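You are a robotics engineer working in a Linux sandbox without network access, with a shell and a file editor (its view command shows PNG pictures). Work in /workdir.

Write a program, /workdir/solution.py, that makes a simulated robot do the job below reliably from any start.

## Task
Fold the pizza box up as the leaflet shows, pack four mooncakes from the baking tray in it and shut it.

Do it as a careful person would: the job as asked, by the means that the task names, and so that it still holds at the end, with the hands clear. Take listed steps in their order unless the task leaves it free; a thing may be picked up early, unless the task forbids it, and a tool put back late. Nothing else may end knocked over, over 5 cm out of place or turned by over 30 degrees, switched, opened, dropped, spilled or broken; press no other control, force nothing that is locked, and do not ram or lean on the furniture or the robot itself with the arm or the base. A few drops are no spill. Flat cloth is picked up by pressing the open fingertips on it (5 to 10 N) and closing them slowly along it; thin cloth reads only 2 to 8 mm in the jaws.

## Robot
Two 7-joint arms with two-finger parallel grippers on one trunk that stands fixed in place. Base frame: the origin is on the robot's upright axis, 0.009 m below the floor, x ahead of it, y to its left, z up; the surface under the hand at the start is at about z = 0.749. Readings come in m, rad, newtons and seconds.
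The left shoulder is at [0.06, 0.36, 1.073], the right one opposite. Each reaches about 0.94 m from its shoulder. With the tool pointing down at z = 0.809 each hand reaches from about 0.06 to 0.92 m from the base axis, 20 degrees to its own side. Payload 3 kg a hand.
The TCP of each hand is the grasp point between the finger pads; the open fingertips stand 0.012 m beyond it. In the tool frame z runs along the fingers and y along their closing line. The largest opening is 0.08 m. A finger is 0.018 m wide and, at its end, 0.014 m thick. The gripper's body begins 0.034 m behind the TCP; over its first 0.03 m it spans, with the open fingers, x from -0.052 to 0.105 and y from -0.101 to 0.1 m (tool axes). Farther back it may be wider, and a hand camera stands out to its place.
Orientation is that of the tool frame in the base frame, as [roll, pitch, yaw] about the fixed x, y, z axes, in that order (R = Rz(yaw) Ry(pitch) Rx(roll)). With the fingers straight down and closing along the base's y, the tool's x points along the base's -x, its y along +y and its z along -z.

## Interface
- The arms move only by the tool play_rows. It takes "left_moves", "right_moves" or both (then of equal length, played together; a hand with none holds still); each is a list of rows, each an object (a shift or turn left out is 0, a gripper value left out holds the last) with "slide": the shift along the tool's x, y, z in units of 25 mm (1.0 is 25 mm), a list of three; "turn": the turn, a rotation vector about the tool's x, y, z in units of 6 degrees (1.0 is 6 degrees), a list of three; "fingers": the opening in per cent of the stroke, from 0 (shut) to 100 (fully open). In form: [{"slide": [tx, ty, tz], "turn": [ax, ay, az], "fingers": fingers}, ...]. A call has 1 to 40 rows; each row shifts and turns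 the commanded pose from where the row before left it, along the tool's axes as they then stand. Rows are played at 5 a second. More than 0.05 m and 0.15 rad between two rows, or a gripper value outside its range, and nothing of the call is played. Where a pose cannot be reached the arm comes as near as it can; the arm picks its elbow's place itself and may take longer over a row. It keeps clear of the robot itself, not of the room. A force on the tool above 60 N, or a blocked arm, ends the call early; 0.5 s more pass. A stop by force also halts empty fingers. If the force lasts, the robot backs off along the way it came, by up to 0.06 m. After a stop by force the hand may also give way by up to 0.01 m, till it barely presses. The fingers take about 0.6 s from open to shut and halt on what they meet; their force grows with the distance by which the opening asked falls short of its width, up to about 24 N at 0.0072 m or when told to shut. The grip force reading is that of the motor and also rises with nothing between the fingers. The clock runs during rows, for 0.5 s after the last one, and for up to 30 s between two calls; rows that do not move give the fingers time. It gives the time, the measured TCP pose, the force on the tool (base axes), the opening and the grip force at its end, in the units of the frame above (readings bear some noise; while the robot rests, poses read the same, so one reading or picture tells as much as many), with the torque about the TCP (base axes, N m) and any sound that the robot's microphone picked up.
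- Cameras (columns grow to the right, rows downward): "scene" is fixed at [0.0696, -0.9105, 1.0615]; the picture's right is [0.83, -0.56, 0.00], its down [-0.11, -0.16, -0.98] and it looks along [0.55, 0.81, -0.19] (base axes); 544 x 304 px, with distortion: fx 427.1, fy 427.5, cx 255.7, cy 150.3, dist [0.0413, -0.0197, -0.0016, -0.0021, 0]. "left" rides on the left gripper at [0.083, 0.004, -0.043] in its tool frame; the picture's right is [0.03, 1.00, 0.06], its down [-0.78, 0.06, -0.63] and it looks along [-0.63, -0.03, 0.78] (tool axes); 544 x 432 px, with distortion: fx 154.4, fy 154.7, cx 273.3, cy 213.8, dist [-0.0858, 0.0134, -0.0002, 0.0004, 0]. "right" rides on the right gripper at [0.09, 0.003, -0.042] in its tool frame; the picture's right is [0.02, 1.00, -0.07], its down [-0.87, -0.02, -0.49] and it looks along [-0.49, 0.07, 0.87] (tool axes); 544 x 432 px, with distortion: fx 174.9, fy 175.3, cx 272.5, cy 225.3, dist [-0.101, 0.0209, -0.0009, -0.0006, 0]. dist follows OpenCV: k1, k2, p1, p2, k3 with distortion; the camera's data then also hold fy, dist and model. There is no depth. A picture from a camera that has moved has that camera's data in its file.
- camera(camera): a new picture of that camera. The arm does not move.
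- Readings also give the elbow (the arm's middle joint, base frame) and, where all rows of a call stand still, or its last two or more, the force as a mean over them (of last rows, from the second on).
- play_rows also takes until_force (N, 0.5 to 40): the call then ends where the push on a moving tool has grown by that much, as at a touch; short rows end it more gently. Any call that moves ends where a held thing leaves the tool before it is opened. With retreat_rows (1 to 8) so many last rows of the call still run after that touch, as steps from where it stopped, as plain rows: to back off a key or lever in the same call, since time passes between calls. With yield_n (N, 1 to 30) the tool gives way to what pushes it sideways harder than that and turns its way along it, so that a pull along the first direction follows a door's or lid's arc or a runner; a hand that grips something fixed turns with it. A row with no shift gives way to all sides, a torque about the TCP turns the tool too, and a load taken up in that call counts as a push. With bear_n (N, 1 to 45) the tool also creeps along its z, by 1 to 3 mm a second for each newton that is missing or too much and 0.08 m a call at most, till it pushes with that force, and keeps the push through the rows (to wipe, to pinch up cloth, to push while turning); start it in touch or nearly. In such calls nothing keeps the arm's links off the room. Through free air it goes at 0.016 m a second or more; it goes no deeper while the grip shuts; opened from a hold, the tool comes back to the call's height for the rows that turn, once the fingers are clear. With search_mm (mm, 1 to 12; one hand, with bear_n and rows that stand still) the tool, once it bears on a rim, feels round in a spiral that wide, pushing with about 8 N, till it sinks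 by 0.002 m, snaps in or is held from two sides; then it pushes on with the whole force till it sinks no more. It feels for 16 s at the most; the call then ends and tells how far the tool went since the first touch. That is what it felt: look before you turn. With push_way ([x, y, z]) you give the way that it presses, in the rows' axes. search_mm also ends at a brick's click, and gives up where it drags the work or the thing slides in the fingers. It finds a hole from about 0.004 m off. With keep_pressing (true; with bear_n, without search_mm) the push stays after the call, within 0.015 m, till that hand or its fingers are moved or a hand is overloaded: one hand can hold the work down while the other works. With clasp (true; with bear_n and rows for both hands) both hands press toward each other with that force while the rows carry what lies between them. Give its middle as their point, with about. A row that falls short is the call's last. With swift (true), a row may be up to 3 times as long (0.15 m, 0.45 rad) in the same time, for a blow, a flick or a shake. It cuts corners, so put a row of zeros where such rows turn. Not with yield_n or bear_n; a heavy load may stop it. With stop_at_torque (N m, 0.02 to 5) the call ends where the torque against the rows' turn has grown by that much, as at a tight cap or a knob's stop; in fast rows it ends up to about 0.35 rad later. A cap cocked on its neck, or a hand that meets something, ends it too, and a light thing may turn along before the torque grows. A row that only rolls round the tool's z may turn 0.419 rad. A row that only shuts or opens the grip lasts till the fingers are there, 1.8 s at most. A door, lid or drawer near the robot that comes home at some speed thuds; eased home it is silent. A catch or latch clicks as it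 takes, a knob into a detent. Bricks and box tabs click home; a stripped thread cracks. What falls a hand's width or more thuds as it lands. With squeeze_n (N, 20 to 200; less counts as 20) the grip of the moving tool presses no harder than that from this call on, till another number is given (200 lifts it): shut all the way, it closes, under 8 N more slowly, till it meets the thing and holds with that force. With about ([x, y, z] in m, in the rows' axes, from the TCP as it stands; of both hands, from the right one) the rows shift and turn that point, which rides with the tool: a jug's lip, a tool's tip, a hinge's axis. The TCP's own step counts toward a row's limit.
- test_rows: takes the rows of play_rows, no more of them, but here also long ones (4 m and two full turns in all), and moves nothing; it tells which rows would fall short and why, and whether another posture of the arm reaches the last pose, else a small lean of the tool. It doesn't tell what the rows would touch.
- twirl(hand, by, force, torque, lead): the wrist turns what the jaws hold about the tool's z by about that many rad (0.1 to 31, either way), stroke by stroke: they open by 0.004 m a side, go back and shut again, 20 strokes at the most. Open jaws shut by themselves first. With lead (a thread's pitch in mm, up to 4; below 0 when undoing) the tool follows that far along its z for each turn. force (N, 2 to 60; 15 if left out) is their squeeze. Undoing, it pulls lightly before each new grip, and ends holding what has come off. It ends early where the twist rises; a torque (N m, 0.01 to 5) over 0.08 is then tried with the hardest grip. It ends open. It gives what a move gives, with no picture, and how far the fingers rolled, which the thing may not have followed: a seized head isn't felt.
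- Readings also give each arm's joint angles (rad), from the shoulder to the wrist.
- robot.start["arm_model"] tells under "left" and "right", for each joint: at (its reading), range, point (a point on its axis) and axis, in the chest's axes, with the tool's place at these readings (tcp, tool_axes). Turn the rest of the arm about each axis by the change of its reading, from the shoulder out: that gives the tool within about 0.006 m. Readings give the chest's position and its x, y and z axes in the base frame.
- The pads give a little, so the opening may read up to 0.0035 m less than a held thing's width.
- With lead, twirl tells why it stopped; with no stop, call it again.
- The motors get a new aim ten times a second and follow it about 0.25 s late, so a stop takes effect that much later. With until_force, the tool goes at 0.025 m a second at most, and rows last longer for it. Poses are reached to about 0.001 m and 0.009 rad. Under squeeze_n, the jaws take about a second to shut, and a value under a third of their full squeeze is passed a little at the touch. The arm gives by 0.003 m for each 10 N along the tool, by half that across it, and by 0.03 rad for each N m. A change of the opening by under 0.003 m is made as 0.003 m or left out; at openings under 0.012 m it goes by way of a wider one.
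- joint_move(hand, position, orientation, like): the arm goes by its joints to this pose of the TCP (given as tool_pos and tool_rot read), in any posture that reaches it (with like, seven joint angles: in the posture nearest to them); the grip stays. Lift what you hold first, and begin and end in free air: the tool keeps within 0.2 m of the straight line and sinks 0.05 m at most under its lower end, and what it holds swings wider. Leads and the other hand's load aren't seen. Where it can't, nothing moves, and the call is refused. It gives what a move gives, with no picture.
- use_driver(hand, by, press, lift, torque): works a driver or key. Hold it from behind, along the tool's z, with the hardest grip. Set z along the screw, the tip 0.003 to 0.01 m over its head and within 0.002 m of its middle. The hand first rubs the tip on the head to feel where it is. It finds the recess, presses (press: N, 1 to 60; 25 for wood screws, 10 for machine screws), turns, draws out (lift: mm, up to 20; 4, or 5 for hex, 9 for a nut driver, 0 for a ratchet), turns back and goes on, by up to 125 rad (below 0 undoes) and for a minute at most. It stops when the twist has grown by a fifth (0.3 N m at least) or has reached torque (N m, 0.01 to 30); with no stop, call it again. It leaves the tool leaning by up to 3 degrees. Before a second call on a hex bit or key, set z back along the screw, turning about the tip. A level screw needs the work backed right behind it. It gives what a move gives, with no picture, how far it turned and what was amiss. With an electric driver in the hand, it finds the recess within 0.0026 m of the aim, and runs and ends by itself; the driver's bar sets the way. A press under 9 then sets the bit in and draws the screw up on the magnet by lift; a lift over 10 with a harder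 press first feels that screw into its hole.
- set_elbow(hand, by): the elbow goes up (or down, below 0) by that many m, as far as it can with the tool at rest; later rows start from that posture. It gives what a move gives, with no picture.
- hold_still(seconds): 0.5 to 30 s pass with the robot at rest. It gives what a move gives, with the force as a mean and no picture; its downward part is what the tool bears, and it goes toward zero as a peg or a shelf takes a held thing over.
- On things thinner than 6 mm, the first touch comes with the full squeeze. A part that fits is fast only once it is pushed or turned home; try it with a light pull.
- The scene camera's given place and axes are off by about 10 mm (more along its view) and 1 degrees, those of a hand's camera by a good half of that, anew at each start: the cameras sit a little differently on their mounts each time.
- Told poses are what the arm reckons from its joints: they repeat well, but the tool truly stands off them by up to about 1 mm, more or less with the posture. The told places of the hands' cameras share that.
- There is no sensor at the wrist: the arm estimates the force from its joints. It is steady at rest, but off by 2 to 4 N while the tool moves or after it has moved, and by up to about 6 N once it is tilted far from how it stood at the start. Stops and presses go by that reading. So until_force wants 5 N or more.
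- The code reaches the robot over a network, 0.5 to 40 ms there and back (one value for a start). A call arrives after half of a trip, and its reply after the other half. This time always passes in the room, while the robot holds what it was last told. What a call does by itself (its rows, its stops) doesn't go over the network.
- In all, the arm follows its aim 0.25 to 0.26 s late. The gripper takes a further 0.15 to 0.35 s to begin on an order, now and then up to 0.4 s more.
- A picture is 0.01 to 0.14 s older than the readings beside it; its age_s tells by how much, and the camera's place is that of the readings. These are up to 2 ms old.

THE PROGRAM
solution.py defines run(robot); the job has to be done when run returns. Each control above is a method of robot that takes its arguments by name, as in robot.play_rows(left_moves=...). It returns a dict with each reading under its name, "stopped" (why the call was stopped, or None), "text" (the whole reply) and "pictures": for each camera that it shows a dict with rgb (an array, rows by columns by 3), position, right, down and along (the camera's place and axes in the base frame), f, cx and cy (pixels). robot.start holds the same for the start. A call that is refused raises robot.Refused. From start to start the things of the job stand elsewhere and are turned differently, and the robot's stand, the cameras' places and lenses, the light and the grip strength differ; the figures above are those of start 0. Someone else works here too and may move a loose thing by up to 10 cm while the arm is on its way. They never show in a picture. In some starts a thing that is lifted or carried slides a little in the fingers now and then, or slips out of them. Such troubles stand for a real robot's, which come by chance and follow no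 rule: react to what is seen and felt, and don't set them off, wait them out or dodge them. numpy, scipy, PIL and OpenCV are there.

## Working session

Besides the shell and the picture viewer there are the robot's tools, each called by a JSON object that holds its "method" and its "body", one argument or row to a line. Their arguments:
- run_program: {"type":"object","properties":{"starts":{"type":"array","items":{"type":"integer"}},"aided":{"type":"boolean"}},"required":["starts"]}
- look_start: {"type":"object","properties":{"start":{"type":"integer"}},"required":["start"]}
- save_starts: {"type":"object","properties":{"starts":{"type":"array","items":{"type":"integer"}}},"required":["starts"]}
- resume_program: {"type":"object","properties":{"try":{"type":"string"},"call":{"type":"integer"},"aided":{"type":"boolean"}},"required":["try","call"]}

Start 0 reads:
time: 0.0
left_tool_pos: [0.5813, 0.2666, 1.0748]
left_tool_rot: [-3.141, 0.0, -3.142]
left_ft_force: [0.0, 0.0, 0.0]
left_ft_torque: [0.0, 0.0, 0.0]
left_gripper_width: 0.0799
left_finger_force: 0.0
left_joint angles: [0.129, -0.056, 0.047, 2.126, 0.003, 1.072, 0.175]
left_elbow: [0.1239, 0.3481, 1.393]
right_tool_pos: [0.6411, -0.1841, 1.0178]
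right_tool_rot: [3.141, 0.0, 3.14]
right_ft_force: [0.0, 0.0, 0.0]
right_ft_torque: [0.0, 0.0, 0.0]
right_gripper_width: 0.0799
right_finger_force: 0.0
right_joint angles: [0.225, 0.227, 0.073, 1.915, -0.021, 1.002, 0.309]
right_elbow: [0.2059, -0.32, 1.362]
chest position: [-0.0001, -0.0, 1.0732]
chest axes: [[1.0, -0.0001, 0.0], [0.0001, 1.0, 0.0], [0.0, 0.0, 1.0]]
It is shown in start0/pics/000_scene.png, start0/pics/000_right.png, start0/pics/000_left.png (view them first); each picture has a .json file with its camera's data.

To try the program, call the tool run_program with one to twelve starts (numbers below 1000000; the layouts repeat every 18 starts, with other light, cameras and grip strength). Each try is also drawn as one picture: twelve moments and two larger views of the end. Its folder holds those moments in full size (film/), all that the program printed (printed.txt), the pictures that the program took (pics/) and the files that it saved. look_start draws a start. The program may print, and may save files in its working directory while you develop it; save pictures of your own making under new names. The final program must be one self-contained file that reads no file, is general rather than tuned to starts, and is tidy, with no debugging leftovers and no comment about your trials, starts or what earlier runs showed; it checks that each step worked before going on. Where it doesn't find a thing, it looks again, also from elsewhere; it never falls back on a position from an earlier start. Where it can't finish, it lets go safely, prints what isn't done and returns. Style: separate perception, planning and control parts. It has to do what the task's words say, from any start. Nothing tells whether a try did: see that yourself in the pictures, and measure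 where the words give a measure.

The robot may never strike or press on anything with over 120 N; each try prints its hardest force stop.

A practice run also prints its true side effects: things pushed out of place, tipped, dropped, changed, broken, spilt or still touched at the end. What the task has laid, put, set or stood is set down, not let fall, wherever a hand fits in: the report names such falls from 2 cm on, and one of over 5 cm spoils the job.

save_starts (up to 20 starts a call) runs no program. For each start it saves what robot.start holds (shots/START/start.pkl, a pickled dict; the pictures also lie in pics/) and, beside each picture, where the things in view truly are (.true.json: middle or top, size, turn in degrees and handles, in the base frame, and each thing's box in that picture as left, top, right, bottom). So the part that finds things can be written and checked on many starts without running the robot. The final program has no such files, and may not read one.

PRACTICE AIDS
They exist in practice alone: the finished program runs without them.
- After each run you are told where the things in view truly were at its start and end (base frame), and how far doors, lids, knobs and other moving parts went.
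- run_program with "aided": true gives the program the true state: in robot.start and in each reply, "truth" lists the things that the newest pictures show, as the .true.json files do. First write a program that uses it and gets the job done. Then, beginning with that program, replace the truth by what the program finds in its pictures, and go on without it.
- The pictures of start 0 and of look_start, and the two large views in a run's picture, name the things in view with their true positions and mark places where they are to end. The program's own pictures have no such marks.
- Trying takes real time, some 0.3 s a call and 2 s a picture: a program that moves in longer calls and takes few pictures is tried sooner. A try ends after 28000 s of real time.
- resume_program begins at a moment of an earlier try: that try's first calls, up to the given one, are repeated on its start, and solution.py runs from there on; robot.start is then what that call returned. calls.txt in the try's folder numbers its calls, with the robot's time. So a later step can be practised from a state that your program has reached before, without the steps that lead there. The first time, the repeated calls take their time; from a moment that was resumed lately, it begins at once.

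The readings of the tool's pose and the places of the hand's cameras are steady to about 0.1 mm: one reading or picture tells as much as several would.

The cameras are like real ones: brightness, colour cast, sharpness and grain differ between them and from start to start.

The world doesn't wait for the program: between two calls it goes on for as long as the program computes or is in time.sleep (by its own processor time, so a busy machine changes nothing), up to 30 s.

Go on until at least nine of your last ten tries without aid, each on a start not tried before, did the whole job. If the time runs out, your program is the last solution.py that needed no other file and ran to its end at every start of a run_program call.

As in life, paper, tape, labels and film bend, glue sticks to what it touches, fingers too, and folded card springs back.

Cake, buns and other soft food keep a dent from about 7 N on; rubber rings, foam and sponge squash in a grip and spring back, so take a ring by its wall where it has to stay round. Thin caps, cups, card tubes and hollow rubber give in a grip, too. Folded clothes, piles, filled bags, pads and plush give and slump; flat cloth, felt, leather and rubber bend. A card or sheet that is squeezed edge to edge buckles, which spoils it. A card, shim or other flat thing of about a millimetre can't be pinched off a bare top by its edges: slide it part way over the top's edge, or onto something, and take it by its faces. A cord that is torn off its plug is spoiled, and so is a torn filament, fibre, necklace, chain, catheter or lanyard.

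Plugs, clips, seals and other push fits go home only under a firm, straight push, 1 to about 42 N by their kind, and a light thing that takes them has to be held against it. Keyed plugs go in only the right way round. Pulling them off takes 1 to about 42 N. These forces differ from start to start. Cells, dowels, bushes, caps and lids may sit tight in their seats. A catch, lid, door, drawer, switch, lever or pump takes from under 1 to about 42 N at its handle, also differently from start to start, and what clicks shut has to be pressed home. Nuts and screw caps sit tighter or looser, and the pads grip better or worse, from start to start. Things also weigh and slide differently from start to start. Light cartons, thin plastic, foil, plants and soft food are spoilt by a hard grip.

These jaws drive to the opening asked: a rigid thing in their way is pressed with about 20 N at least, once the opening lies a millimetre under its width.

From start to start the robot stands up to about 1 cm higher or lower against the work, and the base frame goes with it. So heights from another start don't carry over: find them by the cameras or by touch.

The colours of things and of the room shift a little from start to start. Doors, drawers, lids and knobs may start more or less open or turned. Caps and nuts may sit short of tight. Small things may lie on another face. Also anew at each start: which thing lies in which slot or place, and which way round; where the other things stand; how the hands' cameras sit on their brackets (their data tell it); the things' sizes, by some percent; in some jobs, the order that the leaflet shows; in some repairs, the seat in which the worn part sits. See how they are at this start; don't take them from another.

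```bash
cd /workdir; ls -laR . | head -50; cat start0/pics/*.json; nproc; free -g
```

```text
.:
total 16
drwxr-xr-x  4 agent agent 4096 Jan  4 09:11 .
drwxr-xr-x 22 root  root  4096 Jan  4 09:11 ..
drwxr-xr-x  2 agent agent 4096 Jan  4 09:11 pics
drwxr-xr-x  3 agent agent 4096 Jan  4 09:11 start0

./pics:
total 8
drwxr-xr-x 2 agent agent 4096 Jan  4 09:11 .
drwxr-xr-x 4 agent agent 4096 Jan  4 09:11 ..

./start0:
total 12
drwxr-xr-x 3 agent agent 4096 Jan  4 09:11 .
drwxr-xr-x 4 agent agent 4096 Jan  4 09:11 ..
drwxr-xr-x 2 agent agent 4096 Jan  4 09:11 pics

./start0/pics:
total 848
drwxr-xr-x 2 agent agent   4096 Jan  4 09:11 .
drwxr-xr-x 3 agent agent   4096 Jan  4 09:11 ..
-rw-r--r-- 1 agent agent    278 Jan  1  1970 000_left.json
-rw-r--r-- 1 agent agent 302963 Jan  1  1970 000_left.png
-rw-r--r-- 1 agent agent    276 Jan  1  1970 000_right.json
-rw-r--r-- 1 agent agent 319337 Jan  1  1970 000_right.png
-rw-r--r-- 1 agent agent    277 Jan  1  1970 000_scene.json
-rw-r--r-- 1 agent agent 223398 Jan  1  1970 000_scene.png
{"position": [0.4981, 0.2688, 1.1183], "right": [-0.027, 0.9975, -0.0661], "down": [0.7778, 0.0624, 0.6253], "along": [0.6279, -0.0345, -0.7775], "f": 154.4, "cx": 273.3, "cy": 213.8, "fy": 154.7, "dist": [-0.0858, 0.0134, -0.0002, 0.0004, 0], "model": "radial", "age_s": 0.015}{"position": [0.5516, -0.181, 1.0592], "right": [-0.0167, 0.9977, 0.0667], "down": [0.8723, -0.0179, 0.4886], "along": [0.4887, 0.0663, -0.87], "f": 174.9, "cx": 272.5, "cy": 225.3, "fy": 175.3, "dist": [-0.101, 0.0209, -0.0009, -0.0006, 0], "model": "radial", "age_s": 0.033}{"position": [0.0696, -0.9105, 1.0615], "right": [0.8265, -0.563, 0.0], "down": [-0.1084, -0.1591, -0.9813], "along": [0.5525, 0.811, -0.1925], "f": 427.1, "cx": 255.7, "cy": 150.3, "fy": 427.5, "dist": [0.0413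, -0.0197, -0.0016, -0.0021, 0], "model": "radial", "age_s": 0.022}2
               total        used        free      shared  buff/cache   available
Mem:               3           0           3           0           0           3
Swap:              0           0           0
```

View /workdir/start0/pics/000_scene.png

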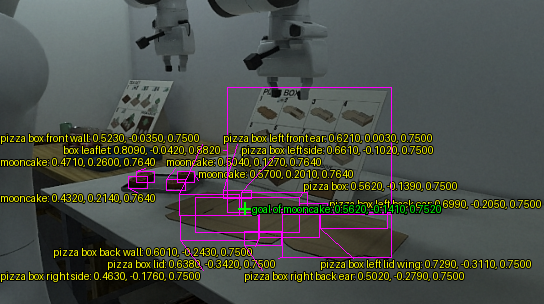

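View /workdir/start0/pics/000_right.png

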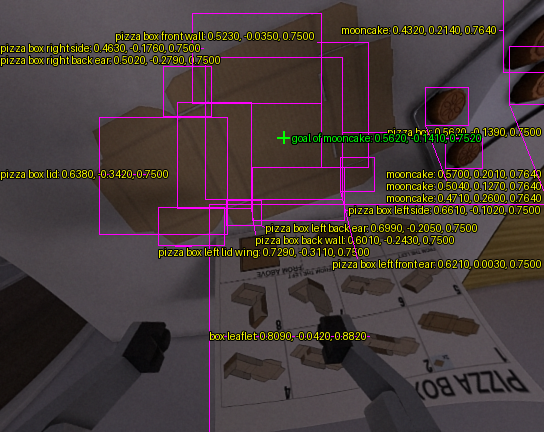

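View /workdir/start0/pics/000_left.png

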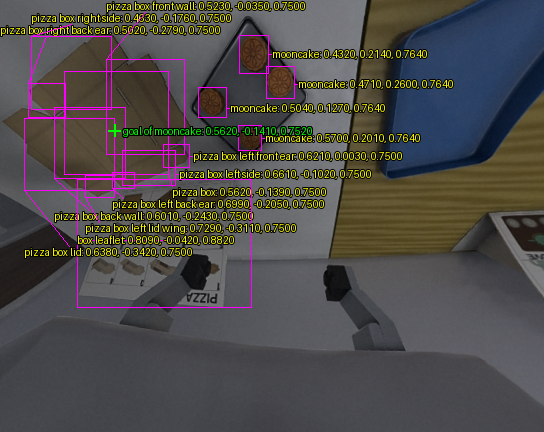

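{"method": "save_starts", "body": {
  "starts": [0,1,2,3,4,5,6,7,8,9,10,11,12,13,14,15,16,17]
}}

```text
shots/0: start.pkl, pics/000_scene.true.json, pics/000_right.true.json, pics/000_left.true.json
shots/1: start.pkl, pics/000_scene.true.json, pics/000_right.true.json, pics/000_left.true.json
shots/2: start.pkl, pics/000_scene.true.json, pics/000_right.true.json, pics/000_left.true.json
shots/3: start.pkl, pics/000_scene.true.json, pics/000_right.true.json, pics/000_left.true.json
shots/4: start.pkl, pics/000_scene.true.json, pics/000_right.true.json, pics/000_left.true.json
shots/5: start.pkl, pics/000_scene.true.json, pics/000_right.true.json, pics/000_left.true.json
shots/6: start.pkl, pics/000_scene.true.json, pics/000_right.true.json, pics/000_left.true.json
shots/7: start.pkl, pics/000_scene.true.json, pics/000_right.true.json, pics/000_left.true.json
shots/8: start.pkl, pics/000_scene.true.json, pics/000_right.true.json, pics/000_left.true.json
shots/9: start.pkl, pics/000_scene.true.json, pics/000_right.true.json, pics/000_left.true.json
shots/10: start.pkl, pics/000_scene.true.json, pics/000_right.true.json, pics/000_left.true.json
shots/11: start.pkl, pics/000_scene.true.json, pics/000_right.true.json, pics/000_left.true.json
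shots/12: start.pkl, pics/000_scene.true.json, pics/000_right.true.json, pics/000_left.true.json
shots/13: start.pkl, pics/000_scene.true.json, pics/000_right.true.json, pics/000_left.true.json
shots/14: start.pkl, pics/000_scene.true.json, pics/000_right.true.json, pics/000_left.true.json
shots/15: start.pkl, pics/000_scene.true.json, pics/000_right.true.json, pics/000_left.true.json
shots/16: start.pkl, pics/000_scene.true.json, pics/000_right.true.json, pics/000_left.true.json
shots/17: start.pkl, pics/000_scene.true.json, pics/000_right.true.json, pics/000_left.true.json
```

```bash
cd /workdir; ls shots/0/pics; cat shots/0/pics/000_scene.true.json; echo; python3 -c "
import pickle
d=pickle.load(open('shots/0/start.pkl','rb'))
for k,v in d.items():
    if k=='pictures':
        for c,p in v.items(): print(c,{a:(b if a!='rgb' else b.shape) for a,b in p.items()})
    else: print(k,v)
"; python3 --version; python3 -c "import cv2,numpy,scipy;print(cv2.__version__,numpy.__version__,scipy.__version__)"; pip list 2>/dev/null
```

```text
000_left.json
000_left.png
000_left.true.json
000_right.json
000_right.png
000_right.true.json
000_scene.json
000_scene.png
000_scene.true.json
{"time_s": 0.0, "things": [{"name": "pizza box", "centre": [0.562, -0.139, 0.75], "size": [0.163, 0.173, 0.003], "yaw": -159.0, "tilt": 0, "foot_top_z": [0.749, 0.752], "box": [195, 197, 299, 232]}, {"name": "mooncake", "centre": [0.57, 0.201, 0.764], "size": [0.047, 0.047, 0.023], "yaw": 138.0, "tilt": 0, "foot_top_z": [0.753, 0.776], "box": [177, 171, 194, 182]}, {"name": "pizza box inside", "top": [0.562, -0.141, 0.752], "size": [0.136, 0.136], "yaw": -159.0}, {"name": "mooncake", "centre": [0.432, 0.214, 0.764], "size": [0.047, 0.047, 0.023], "yaw": 69.0, "tilt": 0, "foot_top_z": [0.753, 0.776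], "box": [128, 176, 147, 188]}, {"name": "mooncake", "centre": [0.504, 0.127, 0.764], "size": [0.047, 0.047, 0.023], "yaw": -104.0, "tilt": 0, "foot_top_z": [0.753, 0.776], "box": [166, 179, 185, 190]}, {"name": "mooncake", "centre": [0.471, 0.26, 0.764], "size": [0.047, 0.047, 0.023], "yaw": -56.0, "tilt": 0, "foot_top_z": [0.753, 0.776], "box": [136, 171, 154, 182]}, {"name": "pizza box left back ear", "centre": [0.699, -0.205, 0.75], "handles": [[0.697, -0.228, 0.75]], "moves": "turns", "axis": [-0.94, -0.35, 0.0], "pivot": [0.691, -0.18, 0.75], "now": 0.0, "shut_open": [90.0, 0.0], "box": [299, 203, 327, 214]}, {"name": "pizza box back wall", "centre": [0.601, -0.243, 0.75], "moves": "turns", "axis": [-0.94, -0.35, 0.0], "pivot": [0.592, -0.22, 0.75], "now": -0.0, "shut_open": [90.0, 0.0], "box": [259, 209, 319, 237]}, {"name": "pizza box left side", "centre": [0.661, -0.102, 0.75], "moves": "turns", "axis": [0.35, -0.94, 0.0], "pivot": [0.638, -0.11, 0.75], "now": 0.0, "shut_open": [90.0, 0.0], "box": [241, 192, 307, 209]}, {"name": "box leaflet", "centre": [0.809, -0.042, 0.882], "size": [0.42, 0.193, 0.265], "yaw": -80.0, "tilt": 0, "foot_top_z": [0.749, 1.014], "box": [227, 87, 391, 212]}, {"name": "pizza box left lid wing", "centre": [0.729, -0.311, 0.75], "handles": [[0.745, -0.316, 0.75]], "moves": "turns", "axis": [0.35, -0.94, 0.0], "pivot": [0.71, -0.315, 0.75], "now": 0.0, "shut_open": [90.0, 0.0], "box": [320, 212, 387, 228]}, {"name": "pizza box lid", "centre": [0.638, -0.342, 0.75], "moves": "turns", "axis": [-0.94, -0.35, 0.0], "pivot": [0.609, -0.265, 0.75], "now": 0.0, "shut_open": [90.0, 0.0], "box": [282, 214, 391, 257]}, {"name": "pizza box right back ear", "centre": [0.502, -0.279, 0.75], "handles": [[0.513, -0.297, 0.75]], "moves": "turns", "axis":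 [-0.94, -0.35, 0.0], "pivot": [0.492, -0.254, 0.75], "now": 0.0, "shut_open": [90.0, 0.0], "box": [244, 231, 281, 245]}, {"name": "pizza box right side", "centre": [0.463, -0.176, 0.75], "moves": "turns", "axis": [-0.35, 0.94, 0.0], "pivot": [0.485, -0.168, 0.75], "now": 0.0, "shut_open": [90.0, 0.0], "box": [180, 215, 258, 240]}, {"name": "pizza box left front ear", "centre": [0.621, 0.003, 0.75], "handles": [[0.604, 0.021, 0.75]], "moves": "turns", "axis": [0.94, 0.35, 0.0], "pivot": [0.632, -0.024, 0.75], "now": -0.0, "shut_open": [90.0, 0.0], "box": [223, 190, 251, 198]}, {"name": "pizza box front wall", "centre": [0.523, -0.035, 0.75], "moves": "turns", "axis": [0.94, 0.35, 0.0], "pivot": [0.531, -0.058, 0.75], "now": -0.0, "shut_open": [90.0, 0.0], "box": [179, 194, 239, 215]}]}
stopped None
text time: 0.0
left_tool_pos: [0.5813, 0.2666, 1.0748]
left_tool_rot: [-3.141, 0.0, -3.142]
left_ft_force: [0.0, 0.0, 0.0]
left_ft_torque: [0.0, 0.0, 0.0]
left_gripper_width: 0.0799
left_finger_force: 0.0
left_joint angles: [0.129, -0.056, 0.047, 2.126, 0.003, 1.072, 0.175]
left_elbow: [0.1239, 0.3481, 1.393]
right_tool_pos: [0.6411, -0.1841, 1.0178]
right_tool_rot: [3.141, 0.0, 3.14]
right_ft_force: [0.0, 0.0, 0.0]
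right_ft_torque: [0.0, 0.0, 0.0]
right_gripper_width: 0.0799
right_finger_force: 0.0
right_joint angles: [0.225, 0.227, 0.073, 1.915, -0.021, 1.002, 0.309]
right_elbow: [0.2059, -0.32, 1.362]
chest position: [-0.0001, -0.0, 1.0732]
chest axes: [[1.0, -0.0001, 0.0], [0.0001, 1.0, 0.0], [0.0, 0.0, 1.0]]
time 0.0
left_tool_pos [0.5813, 0.2666, 1.0748]
left_tool_rot [-3.141, 0.0, -3.142]
left_ft_force [0.0, 0.0, 0.0]
left_ft_torque [0.0, 0.0, 0.0]
left_gripper_width 0.0799
left_finger_force 0.0
left_joint angles [0.129, -0.056, 0.047, 2.126, 0.003, 1.072, 0.175]
left_elbow [0.1239, 0.3481, 1.393]
right_tool_pos [0.6411, -0.1841, 1.0178]
right_tool_rot [3.141, 0.0, 3.14]
right_ft_force [0.0, 0.0, 0.0]
right_ft_torque [0.0, 0.0, 0.0]
right_gripper_width 0.0799
right_finger_force 0.0
right_joint angles [0.225, 0.227, 0.073, 1.915, -0.021, 1.002, 0.309]
right_elbow [0.2059, -0.32, 1.362]
chest position [-0.0001, -0.0, 1.0732]
chest axes [[1.0, -0.0001, 0.0], [0.0001, 1.0, 0.0], [0.0, 0.0, 1.0]]
scene {'position': array([ 0.0696, -0.9105,  1.0615]), 'right': array([ 0.8265, -0.563 ,  0.    ]), 'down': array([-0.1084, -0.1591, -0.9813]), 'along': array([ 0.5525,  0.811 , -0.1925]), 'f': 427.1, 'cx': 255.7, 'cy': 150.3, 'fy': 427.5, 'dist': array([ 0.0413, -0.0197, -0.0016, -0.0021,  0.    ]), 'model': 'radial', 'age_s': 0.022, 'rgb': (304, 544, 3)}
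right {'position': array([ 0.5516, -0.181 ,  1.0592]), 'right': array([-0.0167,  0.9977,  0.0667]), 'down': array([ 0.8723, -0.0179,  0.4886]), 'along': array([ 0.4887,  0.0663, -0.87  ]), 'f': 174.9, 'cx': 272.5, 'cy': 225.3, 'fy': 175.3, 'dist': array([-0.101 ,  0.0209, -0.0009, -0.0006,  0.    ]), 'model': 'radial', 'age_s': 0.033, 'rgb': (432, 544, 3)}
left {'position': array([0.4981, 0.2688, 1.1183]), 'right': array([-0.027 ,  0.9975, -0.0661]), 'down': array([0.7778, 0.0624, 0.6253]), 'along': array([ 0.6279, -0.0345, -0.7775]), 'f': 154.4, 'cx': 273.3, 'cy': 213.8, 'fy': 154.7, 'dist': array([-0.0858,  0.0134, -0.0002,  0.0004,  0.    ]), 'model': 'radial', 'age_s': 0.015, 'rgb': (432, 544, 3)}
arm_model {'left': {'at': [0.12985, -0.0555, 0.04643, 2.12581, 0.00279, 1.07093, 0.17471], 'range': [[-2.86234, 2.86234], [-1.72788, 1.72788], [-2.86234, 2.86234], [0.10472, 3.03687], [-2.86234, 2.86234], [-0.57596, 3.12414], [-3.64774, 2.07694]], 'point': [[0.06, 0.36, 0.0], [0.06, 0.36, 0.0], [0.0426, 0.3623, 0.3155], [0.1237, 0.3478, 0.3201], [0.4945, 0.282, 0.2085], [0.4945, 0.282, 0.2085], [0.5812, 0.2667, 0.1016]], 'axis': [[0.0, 0.0, -1.0], [0.1295, 0.9916, 0.0], [0.0549, -0.0072, -0.9985], [0.1754, 0.9845, 0.0026], [-0.8644, 0.1527, 0.4791], [0.174, 0.9847, 0.0001], [-0.0002, 0.0, 1.0]], 'slides': [False, False, False, False, False, False, False], 'tcp': [0.5812, 0.2667, 0.0016], 'tool_axes': [[-1.0, 0.0003, -0.0002], [0.0003, 1.0, 0.0], [0.0002, 0.0, -1.0]]}, 'right': {'at': [0.22497, 0.22707, 0.07365, 1.91375, -0.02025, 1.00164, 0.30892], 'range': [[-2.86234, 2.86234], [-1.72788, 1.72788], [-2.86234, 2.86234], [0.10472, 3.03687], [-2.86234, 2.86234], [-0.57596, 3.12414], [-3.64774, 2.07694]], 'point': [[0.06, -0.36, 0.0], [0.06, -0.36, 0.0], [0.1294, -0.3441, 0.3079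], [0.2061, -0.3203, 0.2894], [0.5573, -0.2106, 0.1518], [0.5573, -0.2106, 0.1518], [0.6411, -0.184, 0.0448]], 'axis': [[0.0, 0.0, 1.0], [-0.2231, 0.9748, 0.0], [0.2195, 0.0502, 0.9743], [-0.2924, 0.9562, 0.0166], [0.8028, 0.2548, -0.5391], [-0.3028, 0.953, -0.0005], [-0.0001, -0.0005, -1.0]], 'slides': [False, False, False, False, False, False, False], 'tcp': [0.6411, -0.184, -0.0552], 'tool_axes': [[-1.0, 0.0012, 0.0001], [0.0012, 1.0, -0.0005], [-0.0001, -0.0005, -1.0]]}}
Python 3.13.15
4.12.0 2.3.5 1.16.1
```

```bash
cd /workdir; mkdir -p tmp; python3 -c "
import json
for s in range(18):
    T={}
    for c in ['scene','left','right']:
        for t in json.load(open(f'shots/{s}/pics/000_{c}.true.json'))['things']:
            T[(t['name'],tuple(t.get('centre',t.get('top'))))]=t
    print('---',s)
    for k,t in sorted(T.items()):
        if s==0 or t['name'] in ('pizza box','box leaflet','mooncake','pizza box inside') or not t['name'].startswith('pizza'):
            t=dict(t); t.pop('box',None)
            print(t)
"
python3 -c "
from PIL import Image
W=Image.new('RGB',(544*3,304*6))
for s in range(18):
    W.paste(Image.open(f'shots/{s}/pics/000_scene.png'),(544*(s%3),304*(s//3)))
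W.save('tmp/scenes.png')
im=Image.open('shots/0/pics/000_right.png').resize((1632,1296),Image.LANCZOS); im.save('tmp/r0.png')
"
```

```text
--- 0
{'name': 'box leaflet', 'centre': [0.809, -0.042, 0.882], 'size': [0.42, 0.193, 0.265], 'yaw': -80.0, 'tilt': 0, 'foot_top_z': [0.749, 1.014]}
{'name': 'mooncake', 'centre': [0.432, 0.214, 0.764], 'size': [0.047, 0.047, 0.023], 'yaw': 69.0, 'tilt': 0, 'foot_top_z': [0.753, 0.776]}
{'name': 'mooncake', 'centre': [0.471, 0.26, 0.764], 'size': [0.047, 0.047, 0.023], 'yaw': -56.0, 'tilt': 0, 'foot_top_z': [0.753, 0.776]}
{'name': 'mooncake', 'centre': [0.504, 0.127, 0.764], 'size': [0.047, 0.047, 0.023], 'yaw': -104.0, 'tilt': 0, 'foot_top_z': [0.753, 0.776]}
{'name': 'mooncake', 'centre': [0.57, 0.201, 0.764], 'size': [0.047, 0.047, 0.023], 'yaw': 138.0, 'tilt': 0, 'foot_top_z': [0.753, 0.776]}
{'name': 'pizza box', 'centre': [0.562, -0.139, 0.75], 'size': [0.163, 0.173, 0.003], 'yaw': -159.0, 'tilt': 0, 'foot_top_z': [0.749, 0.752]}
{'name': 'pizza box back wall', 'centre': [0.601, -0.243, 0.75], 'moves': 'turns', 'axis': [-0.94, -0.35, 0.0], 'pivot': [0.592, -0.22, 0.75], 'now': -0.0, 'shut_open': [90.0, 0.0]}
{'name': 'pizza box front wall', 'centre': [0.523, -0.035, 0.75], 'moves': 'turns', 'axis': [0.94, 0.35, 0.0], 'pivot': [0.531, -0.058, 0.75], 'now': -0.0, 'shut_open': [90.0, 0.0]}
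{'name': 'pizza box inside', 'top': [0.562, -0.141, 0.752], 'size': [0.136, 0.136], 'yaw': -159.0}
{'name': 'pizza box left back ear', 'centre': [0.699, -0.205, 0.75], 'handles': [[0.697, -0.228, 0.75]], 'moves': 'turns', 'axis': [-0.94, -0.35, 0.0], 'pivot': [0.691, -0.18, 0.75], 'now': 0.0, 'shut_open': [90.0, 0.0]}
{'name': 'pizza box left front ear', 'centre': [0.621, 0.003, 0.75], 'handles': [[0.604, 0.021, 0.75]], 'moves': 'turns', 'axis': [0.94, 0.35, 0.0], 'pivot': [0.632, -0.024, 0.75], 'now': -0.0, 'shut_open': [90.0, 0.0]}
{'name': 'pizza box left lid wing', 'centre': [0.729, -0.311, 0.75], 'handles': [[0.745, -0.316, 0.75]], 'moves': 'turns', 'axis': [0.35, -0.94, 0.0], 'pivot': [0.71, -0.315, 0.75], 'now': 0.0, 'shut_open': [90.0, 0.0]}
{'name': 'pizza box left side', 'centre': [0.661, -0.102, 0.75], 'moves': 'turns', 'axis': [0.35, -0.94, 0.0], 'pivot': [0.638, -0.11, 0.75], 'now': 0.0, 'shut_open': [90.0, 0.0]}
{'name': 'pizza box lid', 'centre': [0.638, -0.342, 0.75], 'moves': 'turns', 'axis': [-0.94, -0.35, 0.0], 'pivot': [0.609, -0.265, 0.75], 'now': 0.0, 'shut_open': [90.0, 0.0]}
{'name': 'pizza box right back ear', 'centre': [0.502, -0.279, 0.75], 'handles': [[0.513, -0.297, 0.75]], 'moves': 'turns', 'axis': [-0.94, -0.35, 0.0], 'pivot': [0.492, -0.254, 0.75], 'now': 0.0, 'shut_open': [90.0, 0.0]}
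{'name': 'pizza box right side', 'centre': [0.463, -0.176, 0.75], 'moves': 'turns', 'axis': [-0.35, 0.94, 0.0], 'pivot': [0.485, -0.168, 0.75], 'now': 0.0, 'shut_open': [90.0, 0.0]}
--- 1
{'name': 'baking tray', 'centre': [0.484, 0.346, 0.741], 'size': [0.159, 0.18, 0.013], 'yaw': -116.0, 'tilt': 0, 'foot_top_z': [0.734, 0.747]}
{'name': 'box leaflet', 'centre': [0.793, 0.057, 0.867], 'size': [0.42, 0.193, 0.265], 'yaw': -76.0, 'tilt': 0, 'foot_top_z': [0.734, 1.0]}
{'name': 'mooncake', 'centre': [0.416, 0.323, 0.75], 'size': [0.052, 0.052, 0.023], 'yaw': -77.0, 'tilt': 0, 'foot_top_z': [0.739, 0.761]}
{'name': 'mooncake', 'centre': [0.471, 0.386, 0.75], 'size': [0.052, 0.052, 0.023], 'yaw': -133.0, 'tilt': 0, 'foot_top_z': [0.739, 0.761]}
{'name': 'mooncake', 'centre': [0.488, 0.298, 0.75], 'size': [0.052, 0.052, 0.023], 'yaw': -169.0, 'tilt': 0, 'foot_top_z': [0.739, 0.761]}
{'name': 'mooncake', 'centre': [0.53, 0.36, 0.75], 'size': [0.052, 0.052, 0.023], 'yaw': 72.0, 'tilt': 0, 'foot_top_z': [0.739, 0.761]}
{'name': 'pizza box', 'centre': [0.492, -0.052, 0.736], 'size': [0.163, 0.173, 0.003], 'yaw': -160.0, 'tilt': 0, 'foot_top_z': [0.734, 0.737]}
{'name': 'pizza box inside', 'top': [0.492, -0.053, 0.737], 'size': [0.136, 0.136], 'yaw': -160.0}
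--- 2
{'name': 'baking tray', 'centre': [0.632, 0.104, 0.743], 'size': [0.181, 0.202, 0.012], 'yaw': -142.0, 'tilt': 0, 'foot_top_z': [0.737, 0.749]}
{'name': 'mooncake', 'centre': [0.573, 0.108, 0.752], 'size': [0.05, 0.05, 0.021], 'yaw': -115.0, 'tilt': 0, 'foot_top_z': [0.741, 0.762]}
{'name': 'mooncake', 'centre': [0.631, 0.19, 0.752], 'size': [0.05, 0.05, 0.021], 'yaw': 169.0, 'tilt': 0, 'foot_top_z': [0.741, 0.762]}
{'name': 'mooncake', 'centre': [0.632, 0.057, 0.752], 'size': [0.05, 0.05, 0.021], 'yaw': -168.0, 'tilt': 0, 'foot_top_z': [0.741, 0.762]}
{'name': 'mooncake', 'centre': [0.708, 0.095, 0.752], 'size': [0.05, 0.05, 0.021], 'yaw': -38.0, 'tilt': 0, 'foot_top_z': [0.741, 0.762]}
{'name': 'pizza box', 'centre': [0.503, -0.211, 0.739], 'size': [0.163, 0.173, 0.003], 'yaw': 164.0, 'tilt': 0, 'foot_top_z': [0.737, 0.74]}
{'name': 'pizza box inside', 'top': [0.503, -0.212, 0.74], 'size': [0.136, 0.136], 'yaw': 164.0}
--- 3
{'name': 'baking tray', 'centre': [0.497, 0.395, 0.755], 'size': [0.174, 0.178, 0.013], 'yaw': -41.0, 'tilt': 0, 'foot_top_z': [0.748, 0.761]}
{'name': 'mooncake', 'centre': [0.444, 0.367, 0.764], 'size': [0.049, 0.049, 0.022], 'yaw': -19.0, 'tilt': 0, 'foot_top_z': [0.753, 0.775]}
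{'name': 'mooncake', 'centre': [0.51, 0.455, 0.764], 'size': [0.049, 0.049, 0.022], 'yaw': -117.0, 'tilt': 0, 'foot_top_z': [0.753, 0.775]}
{'name': 'mooncake', 'centre': [0.516, 0.326, 0.764], 'size': [0.049, 0.049, 0.022], 'yaw': 44.0, 'tilt': 0, 'foot_top_z': [0.753, 0.775]}
{'name': 'mooncake', 'centre': [0.572, 0.393, 0.764], 'size': [0.049, 0.049, 0.022], 'yaw': -102.0, 'tilt': 0, 'foot_top_z': [0.753, 0.775]}
{'name': 'pizza box', 'centre': [0.547, -0.152, 0.75], 'size': [0.163, 0.173, 0.003], 'yaw': -174.0, 'tilt': 0, 'foot_top_z': [0.748, 0.751]}
{'name': 'pizza box inside', 'top': [0.547, -0.153, 0.751], 'size': [0.136, 0.136], 'yaw': -174.0}
--- 4
{'name': 'baking tray', 'centre': [0.611, 0.132, 0.739], 'size': [0.172, 0.183, 0.011], 'yaw': -15.0, 'tilt': 0, 'foot_top_z': [0.733, 0.744]}
{'name': 'box leaflet', 'centre': [0.837, -0.278, 0.866], 'size': [0.42, 0.193, 0.265], 'yaw': -100.0, 'tilt': 0, 'foot_top_z': [0.733, 0.998]}
{'name': 'mooncake', 'centre': [0.559, 0.111, 0.748], 'size': [0.046, 0.046, 0.022], 'yaw': -72.0, 'tilt': 0, 'foot_top_z': [0.737, 0.758]}
{'name': 'mooncake', 'centre': [0.58, 0.169, 0.748], 'size': [0.046, 0.046, 0.022], 'yaw': -127.0, 'tilt': 0, 'foot_top_z': [0.737, 0.758]}
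{'name': 'mooncake', 'centre': [0.64, 0.153, 0.748], 'size': [0.046, 0.046, 0.022], 'yaw': -3.0, 'tilt': 0, 'foot_top_z': [0.737, 0.758]}
{'name': 'mooncake', 'centre': [0.645, 0.086, 0.748], 'size': [0.046, 0.046, 0.022], 'yaw': -27.0, 'tilt': 0, 'foot_top_z': [0.737, 0.758]}
{'name': 'pizza box', 'centre': [0.556, -0.194, 0.734], 'size': [0.163, 0.173, 0.003], 'yaw': 116.0, 'tilt': 0, 'foot_top_z': [0.733, 0.736]}
{'name': 'pizza box inside', 'top': [0.555, -0.195, 0.736], 'size': [0.136, 0.136], 'yaw': 116.0}
--- 5
{'name': 'baking tray', 'centre': [0.58, 0.363, 0.753], 'size': [0.178, 0.199, 0.011], 'yaw': -120.0, 'tilt': 0, 'foot_top_z': [0.747, 0.758]}
{'name': 'mooncake', 'centre': [0.515, 0.331, 0.763], 'size': [0.051, 0.051, 0.024], 'yaw': -74.0, 'tilt': 0, 'foot_top_z': [0.751, 0.775]}
{'name': 'mooncake', 'centre': [0.553, 0.43, 0.763], 'size': [0.051, 0.051, 0.024], 'yaw': 82.0, 'tilt': 0, 'foot_top_z': [0.751, 0.775]}
{'name': 'mooncake', 'centre': [0.578, 0.317, 0.763], 'size': [0.051, 0.051, 0.024], 'yaw': -34.0, 'tilt': 0, 'foot_top_z': [0.751, 0.775]}
{'name': 'mooncake', 'centre': [0.651, 0.357, 0.763], 'size': [0.051, 0.051, 0.024], 'yaw': 170.0, 'tilt': 0, 'foot_top_z': [0.751, 0.775]}
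{'name': 'pizza box', 'centre': [0.557, 0.0, 0.749], 'size': [0.163, 0.173, 0.003], 'yaw': -179.0, 'tilt': 0, 'foot_top_z': [0.747, 0.75]}
{'name': 'pizza box inside', 'top': [0.557, -0.002, 0.75], 'size': [0.136, 0.136], 'yaw': -179.0}
--- 6
{'name': 'mooncake', 'centre': [0.554, 0.086, 0.757], 'size': [0.045, 0.045, 0.023], 'yaw': 39.0, 'tilt': 0, 'foot_top_z': [0.745, 0.768]}
{'name': 'mooncake', 'centre': [0.556, 0.165, 0.757], 'size': [0.045, 0.045, 0.023], 'yaw': 32.0, 'tilt': 0, 'foot_top_z': [0.745, 0.768]}
{'name': 'mooncake', 'centre': [0.627, 0.059, 0.757], 'size': [0.045, 0.045, 0.023], 'yaw': -17.0, 'tilt': 0, 'foot_top_z': [0.745, 0.768]}
{'name': 'mooncake', 'centre': [0.645, 0.127, 0.757], 'size': [0.045, 0.045, 0.023], 'yaw': -28.0, 'tilt': 0, 'foot_top_z': [0.745, 0.768]}
{'name': 'pizza box', 'centre': [0.532, -0.189, 0.743], 'size': [0.163, 0.173, 0.003], 'yaw': 133.0, 'tilt': 0, 'foot_top_z': [0.741, 0.744]}
{'name': 'pizza box inside', 'top': [0.531, -0.19, 0.744], 'size': [0.136, 0.136], 'yaw': 133.0}
--- 7
{'name': 'baking tray', 'centre': [0.584, 0.269, 0.746], 'size': [0.171, 0.176, 0.012], 'yaw': 56.0, 'tilt': 0, 'foot_top_z': [0.74, 0.751]}
{'name': 'mooncake', 'centre': [0.505, 0.259, 0.755], 'size': [0.048, 0.048, 0.022], 'yaw': 148.0, 'tilt': 0, 'foot_top_z': [0.744, 0.766]}
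{'name': 'mooncake', 'centre': [0.564, 0.339, 0.755], 'size': [0.048, 0.048, 0.022], 'yaw': -140.0, 'tilt': 0, 'foot_top_z': [0.744, 0.766]}
{'name': 'mooncake', 'centre': [0.578, 0.213, 0.755], 'size': [0.048, 0.048, 0.022], 'yaw': -109.0, 'tilt': 0, 'foot_top_z': [0.744, 0.766]}
{'name': 'mooncake', 'centre': [0.634, 0.268, 0.755], 'size': [0.048, 0.048, 0.022], 'yaw': -99.0, 'tilt': 0, 'foot_top_z': [0.744, 0.766]}
{'name': 'pizza box', 'centre': [0.535, -0.112, 0.741], 'size': [0.163, 0.173, 0.003], 'yaw': 175.0, 'tilt': 0, 'foot_top_z': [0.74, 0.743]}
{'name': 'pizza box inside', 'top': [0.535, -0.114, 0.743], 'size': [0.136, 0.136], 'yaw': 175.0}
--- 8
{'name': 'baking tray', 'centre': [0.671, 0.106, 0.755], 'size': [0.162, 0.195, 0.012], 'yaw': -138.0, 'tilt': 0, 'foot_top_z': [0.748, 0.761]}
{'name': 'mooncake', 'centre': [0.598, 0.118, 0.763], 'size': [0.051, 0.051, 0.022], 'yaw': 76.0, 'tilt': 0, 'foot_top_z': [0.753, 0.774]}
{'name': 'mooncake', 'centre': [0.651, 0.168, 0.763], 'size': [0.051, 0.051, 0.022], 'yaw': -49.0, 'tilt': 0, 'foot_top_z': [0.753, 0.774]}
{'name': 'mooncake', 'centre': [0.683, 0.029, 0.763], 'size': [0.051, 0.051, 0.022], 'yaw': -139.0, 'tilt': 0, 'foot_top_z': [0.753, 0.774]}
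{'name': 'mooncake', 'centre': [0.742, 0.08, 0.763], 'size': [0.051, 0.051, 0.022], 'yaw': 27.0, 'tilt': 0, 'foot_top_z': [0.753, 0.774]}
{'name': 'pizza box', 'centre': [0.532, -0.24, 0.75], 'size': [0.163, 0.173, 0.003], 'yaw': 171.0, 'tilt': 0, 'foot_top_z': [0.748, 0.751]}
{'name': 'pizza box inside', 'top': [0.531, -0.242, 0.751], 'size': [0.136, 0.136], 'yaw': 171.0}
--- 9
{'name': 'baking tray', 'centre': [0.493, 0.169, 0.742], 'size': [0.166, 0.18, 0.012], 'yaw': -137.0, 'tilt': 0, 'foot_top_z': [0.736, 0.748]}
{'name': 'box leaflet', 'centre': [0.82, -0.121, 0.868], 'size': [0.42, 0.193, 0.265], 'yaw': -82.0, 'tilt': 0, 'foot_top_z': [0.736, 1.001]}
{'name': 'mooncake', 'centre': [0.431, 0.164, 0.75], 'size': [0.048, 0.048, 0.021], 'yaw': 68.0, 'tilt': 0, 'foot_top_z': [0.74, 0.761]}
{'name': 'mooncake', 'centre': [0.48, 0.209, 0.75], 'size': [0.048, 0.048, 0.021], 'yaw': 2.0, 'tilt': 0, 'foot_top_z': [0.74, 0.761]}
{'name': 'mooncake', 'centre': [0.482, 0.13, 0.75], 'size': [0.048, 0.048, 0.021], 'yaw': -38.0, 'tilt': 0, 'foot_top_z': [0.74, 0.761]}
{'name': 'mooncake', 'centre': [0.558, 0.143, 0.75], 'size': [0.048, 0.048, 0.021], 'yaw': 84.0, 'tilt': 0, 'foot_top_z': [0.74, 0.761]}
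{'name': 'pizza box', 'centre': [0.528, -0.246, 0.737], 'size': [0.163, 0.173, 0.003], 'yaw': -156.0, 'tilt': 0, 'foot_top_z': [0.736, 0.739]}
{'name': 'pizza box inside', 'top': [0.529, -0.248, 0.739], 'size': [0.136, 0.136], 'yaw': -156.0}
--- 10
{'name': 'mooncake', 'centre': [0.641, 0.136, 0.755], 'size': [0.052, 0.052, 0.023], 'yaw': -82.0, 'tilt': 0, 'foot_top_z': [0.744, 0.767]}
{'name': 'mooncake', 'centre': [0.666, 0.221, 0.755], 'size': [0.052, 0.052, 0.023], 'yaw': 49.0, 'tilt': 0, 'foot_top_z': [0.744, 0.767]}
{'name': 'mooncake', 'centre': [0.743, 0.187, 0.755], 'size': [0.052, 0.052, 0.023], 'yaw': 116.0, 'tilt': 0, 'foot_top_z': [0.744, 0.767]}
{'name': 'mooncake', 'centre': [0.758, 0.088, 0.755], 'size': [0.052, 0.052, 0.023], 'yaw': 94.0, 'tilt': 0, 'foot_top_z': [0.744, 0.767]}
{'name': 'pizza box', 'centre': [0.597, -0.179, 0.741], 'size': [0.163, 0.173, 0.003], 'yaw': 175.0, 'tilt': 0, 'foot_top_z': [0.739, 0.742]}
{'name': 'pizza box inside', 'top': [0.597, -0.181, 0.742], 'size': [0.136, 0.136], 'yaw': 175.0}
--- 11
{'name': 'baking tray', 'centre': [0.623, 0.182, 0.741], 'size': [0.172, 0.188, 0.011], 'yaw': 158.0, 'tilt': 0, 'foot_top_z': [0.735, 0.746]}
{'name': 'mooncake', 'centre': [0.558, 0.172, 0.75], 'size': [0.049, 0.049, 0.023], 'yaw': 142.0, 'tilt': 0, 'foot_top_z': [0.739, 0.762]}
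{'name': 'mooncake', 'centre': [0.592, 0.224, 0.75], 'size': [0.049, 0.049, 0.023], 'yaw': -109.0, 'tilt': 0, 'foot_top_z': [0.739, 0.762]}
{'name': 'mooncake', 'centre': [0.65, 0.153, 0.75], 'size': [0.049, 0.049, 0.023], 'yaw': -26.0, 'tilt': 0, 'foot_top_z': [0.739, 0.762]}
{'name': 'mooncake', 'centre': [0.679, 0.225, 0.75], 'size': [0.049, 0.049, 0.023], 'yaw': -88.0, 'tilt': 0, 'foot_top_z': [0.739, 0.762]}
{'name': 'pizza box', 'centre': [0.61, -0.244, 0.737], 'size': [0.163, 0.173, 0.003], 'yaw': 172.0, 'tilt': 0, 'foot_top_z': [0.735, 0.738]}
{'name': 'pizza box inside', 'top': [0.61, -0.246, 0.738], 'size': [0.136, 0.136], 'yaw': 172.0}
--- 12
{'name': 'baking tray', 'centre': [0.632, 0.159, 0.741], 'size': [0.176, 0.203, 0.012], 'yaw': 164.0, 'tilt': 0, 'foot_top_z': [0.735, 0.747]}
{'name': 'mooncake', 'centre': [0.559, 0.13, 0.749], 'size': [0.045, 0.045, 0.022], 'yaw': 106.0, 'tilt': 0, 'foot_top_z': [0.739, 0.76]}
{'name': 'mooncake', 'centre': [0.596, 0.189, 0.749], 'size': [0.045, 0.045, 0.022], 'yaw': 63.0, 'tilt': 0, 'foot_top_z': [0.739, 0.76]}
{'name': 'mooncake', 'centre': [0.648, 0.081, 0.749], 'size': [0.045, 0.045, 0.022], 'yaw': -164.0, 'tilt': 0, 'foot_top_z': [0.739, 0.76]}
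{'name': 'mooncake', 'centre': [0.697, 0.206, 0.749], 'size': [0.045, 0.045, 0.022], 'yaw': 19.0, 'tilt': 0, 'foot_top_z': [0.739, 0.76]}
{'name': 'pizza box', 'centre': [0.549, -0.17, 0.736], 'size': [0.163, 0.173, 0.003], 'yaw': -159.0, 'tilt': 0, 'foot_top_z': [0.735, 0.738]}
{'name': 'pizza box inside', 'top': [0.549, -0.171, 0.738], 'size': [0.136, 0.136], 'yaw': -159.0}
--- 13
{'name': 'box leaflet', 'centre': [0.848, -0.337, 0.877], 'size': [0.42, 0.193, 0.265], 'yaw': -111.0, 'tilt': 0, 'foot_top_z': [0.744, 1.01]}
{'name': 'mooncake', 'centre': [0.525, 0.084, 0.759], 'size': [0.048, 0.048, 0.021], 'yaw': -26.0, 'tilt': 0, 'foot_top_z': [0.749, 0.77]}
{'name': 'mooncake', 'centre': [0.572, 0.177, 0.759], 'size': [0.048, 0.048, 0.021], 'yaw': -54.0, 'tilt': 0, 'foot_top_z': [0.749, 0.77]}
{'name': 'mooncake', 'centre': [0.614, 0.039, 0.759], 'size': [0.048, 0.048, 0.021], 'yaw': -72.0, 'tilt': 0, 'foot_top_z': [0.749, 0.77]}
{'name': 'mooncake', 'centre': [0.623, 0.116, 0.759], 'size': [0.048, 0.048, 0.021], 'yaw': -98.0, 'tilt': 0, 'foot_top_z': [0.749, 0.77]}
{'name': 'pizza box', 'centre': [0.489, -0.173, 0.746], 'size': [0.163, 0.173, 0.003], 'yaw': 174.0, 'tilt': 0, 'foot_top_z': [0.744, 0.747]}
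{'name': 'pizza box inside', 'top': [0.488, -0.175, 0.747], 'size': [0.136, 0.136], 'yaw': 174.0}
--- 14
{'name': 'baking tray', 'centre': [0.589, 0.157, 0.745], 'size': [0.172, 0.203, 0.012], 'yaw': -106.0, 'tilt': 0, 'foot_top_z': [0.74, 0.751]}
{'name': 'mooncake', 'centre': [0.538, 0.224, 0.755], 'size': [0.051, 0.051, 0.023], 'yaw': -105.0, 'tilt': 0, 'foot_top_z': [0.743, 0.766]}
{'name': 'mooncake', 'centre': [0.545, 0.114, 0.755], 'size': [0.051, 0.051, 0.023], 'yaw': -53.0, 'tilt': 0, 'foot_top_z': [0.743, 0.766]}
{'name': 'mooncake', 'centre': [0.621, 0.114, 0.755], 'size': [0.051, 0.051, 0.023], 'yaw': -56.0, 'tilt': 0, 'foot_top_z': [0.743, 0.766]}
{'name': 'mooncake', 'centre': [0.654, 0.172, 0.755], 'size': [0.051, 0.051, 0.023], 'yaw': 60.0, 'tilt': 0, 'foot_top_z': [0.743, 0.766]}
{'name': 'pizza box', 'centre': [0.641, -0.21, 0.741], 'size': [0.163, 0.173, 0.003], 'yaw': 149.0, 'tilt': 0, 'foot_top_z': [0.74, 0.743]}
{'name': 'pizza box inside', 'top': [0.64, -0.212, 0.743], 'size': [0.136, 0.136], 'yaw': 149.0}
--- 15
{'name': 'mooncake', 'centre': [0.364, 0.099, 0.754], 'size': [0.045, 0.045, 0.022], 'yaw': 12.0, 'tilt': 0, 'foot_top_z': [0.743, 0.765]}
{'name': 'mooncake', 'centre': [0.383, 0.006, 0.754], 'size': [0.045, 0.045, 0.022], 'yaw': 45.0, 'tilt': 0, 'foot_top_z': [0.743, 0.765]}
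{'name': 'mooncake', 'centre': [0.438, 0.097, 0.754], 'size': [0.045, 0.045, 0.022], 'yaw': 51.0, 'tilt': 0, 'foot_top_z': [0.743, 0.765]}
{'name': 'mooncake', 'centre': [0.483, 0.022, 0.754], 'size': [0.045, 0.045, 0.022], 'yaw': -43.0, 'tilt': 0, 'foot_top_z': [0.743, 0.765]}
{'name': 'pizza box', 'centre': [0.459, -0.28, 0.74], 'size': [0.163, 0.173, 0.003], 'yaw': 167.0, 'tilt': 0, 'foot_top_z': [0.739, 0.742]}
{'name': 'pizza box inside', 'top': [0.458, -0.281, 0.742], 'size': [0.136, 0.136], 'yaw': 167.0}
--- 16
{'name': 'baking tray', 'centre': [0.586, 0.26, 0.754], 'size': [0.163, 0.196, 0.012], 'yaw': 59.0, 'tilt': 0, 'foot_top_z': [0.748, 0.76]}
{'name': 'mooncake', 'centre': [0.537, 0.237, 0.764], 'size': [0.05, 0.05, 0.024], 'yaw': -169.0, 'tilt': 0, 'foot_top_z': [0.752, 0.776]}
{'name': 'mooncake', 'centre': [0.565, 0.328, 0.764], 'size': [0.05, 0.05, 0.024], 'yaw': -151.0, 'tilt': 0, 'foot_top_z': [0.752, 0.776]}
{'name': 'mooncake', 'centre': [0.617, 0.208, 0.764], 'size': [0.05, 0.05, 0.024], 'yaw': 54.0, 'tilt': 0, 'foot_top_z': [0.752, 0.776]}
{'name': 'mooncake', 'centre': [0.64, 0.281, 0.764], 'size': [0.05, 0.05, 0.024], 'yaw': 94.0, 'tilt': 0, 'foot_top_z': [0.752, 0.776]}
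{'name': 'pizza box', 'centre': [0.491, -0.081, 0.75], 'size': [0.163, 0.173, 0.003], 'yaw': 171.0, 'tilt': 0, 'foot_top_z': [0.748, 0.751]}
{'name': 'pizza box inside', 'top': [0.49, -0.083, 0.751], 'size': [0.136, 0.136], 'yaw': 171.0}
--- 17
{'name': 'baking tray', 'centre': [0.529, 0.162, 0.738], 'size': [0.183, 0.193, 0.012], 'yaw': -66.0, 'tilt': 0, 'foot_top_z': [0.732, 0.743]}
{'name': 'blue tray', 'centre': [0.535, 0.512, 0.752], 'size': [0.2, 0.284, 0.04], 'yaw': -89.0, 'tilt': 0, 'foot_top_z': [0.732, 0.771]}
{'name': 'mooncake', 'centre': [0.475, 0.16, 0.747], 'size': [0.048, 0.048, 0.023], 'yaw': -22.0, 'tilt': 0, 'foot_top_z': [0.736, 0.758]}
{'name': 'mooncake', 'centre': [0.516, 0.1, 0.747], 'size': [0.048, 0.048, 0.023], 'yaw': 127.0, 'tilt': 0, 'foot_top_z': [0.736, 0.758]}
{'name': 'mooncake', 'centre': [0.553, 0.19, 0.747], 'size': [0.048, 0.048, 0.023], 'yaw': 155.0, 'tilt': 0, 'foot_top_z': [0.736, 0.758]}
{'name': 'mooncake', 'centre': [0.599, 0.137, 0.747], 'size': [0.048, 0.048, 0.023], 'yaw': 167.0, 'tilt': 0, 'foot_top_z': [0.736, 0.758]}
{'name': 'pizza box', 'centre': [0.475, -0.211, 0.733], 'size': [0.163, 0.173, 0.003], 'yaw': 158.0, 'tilt': 0, 'foot_top_z': [0.732, 0.735]}
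{'name': 'pizza box inside', 'top': [0.475, -0.212, 0.735], 'size': [0.136, 0.136], 'yaw': 158.0}
```

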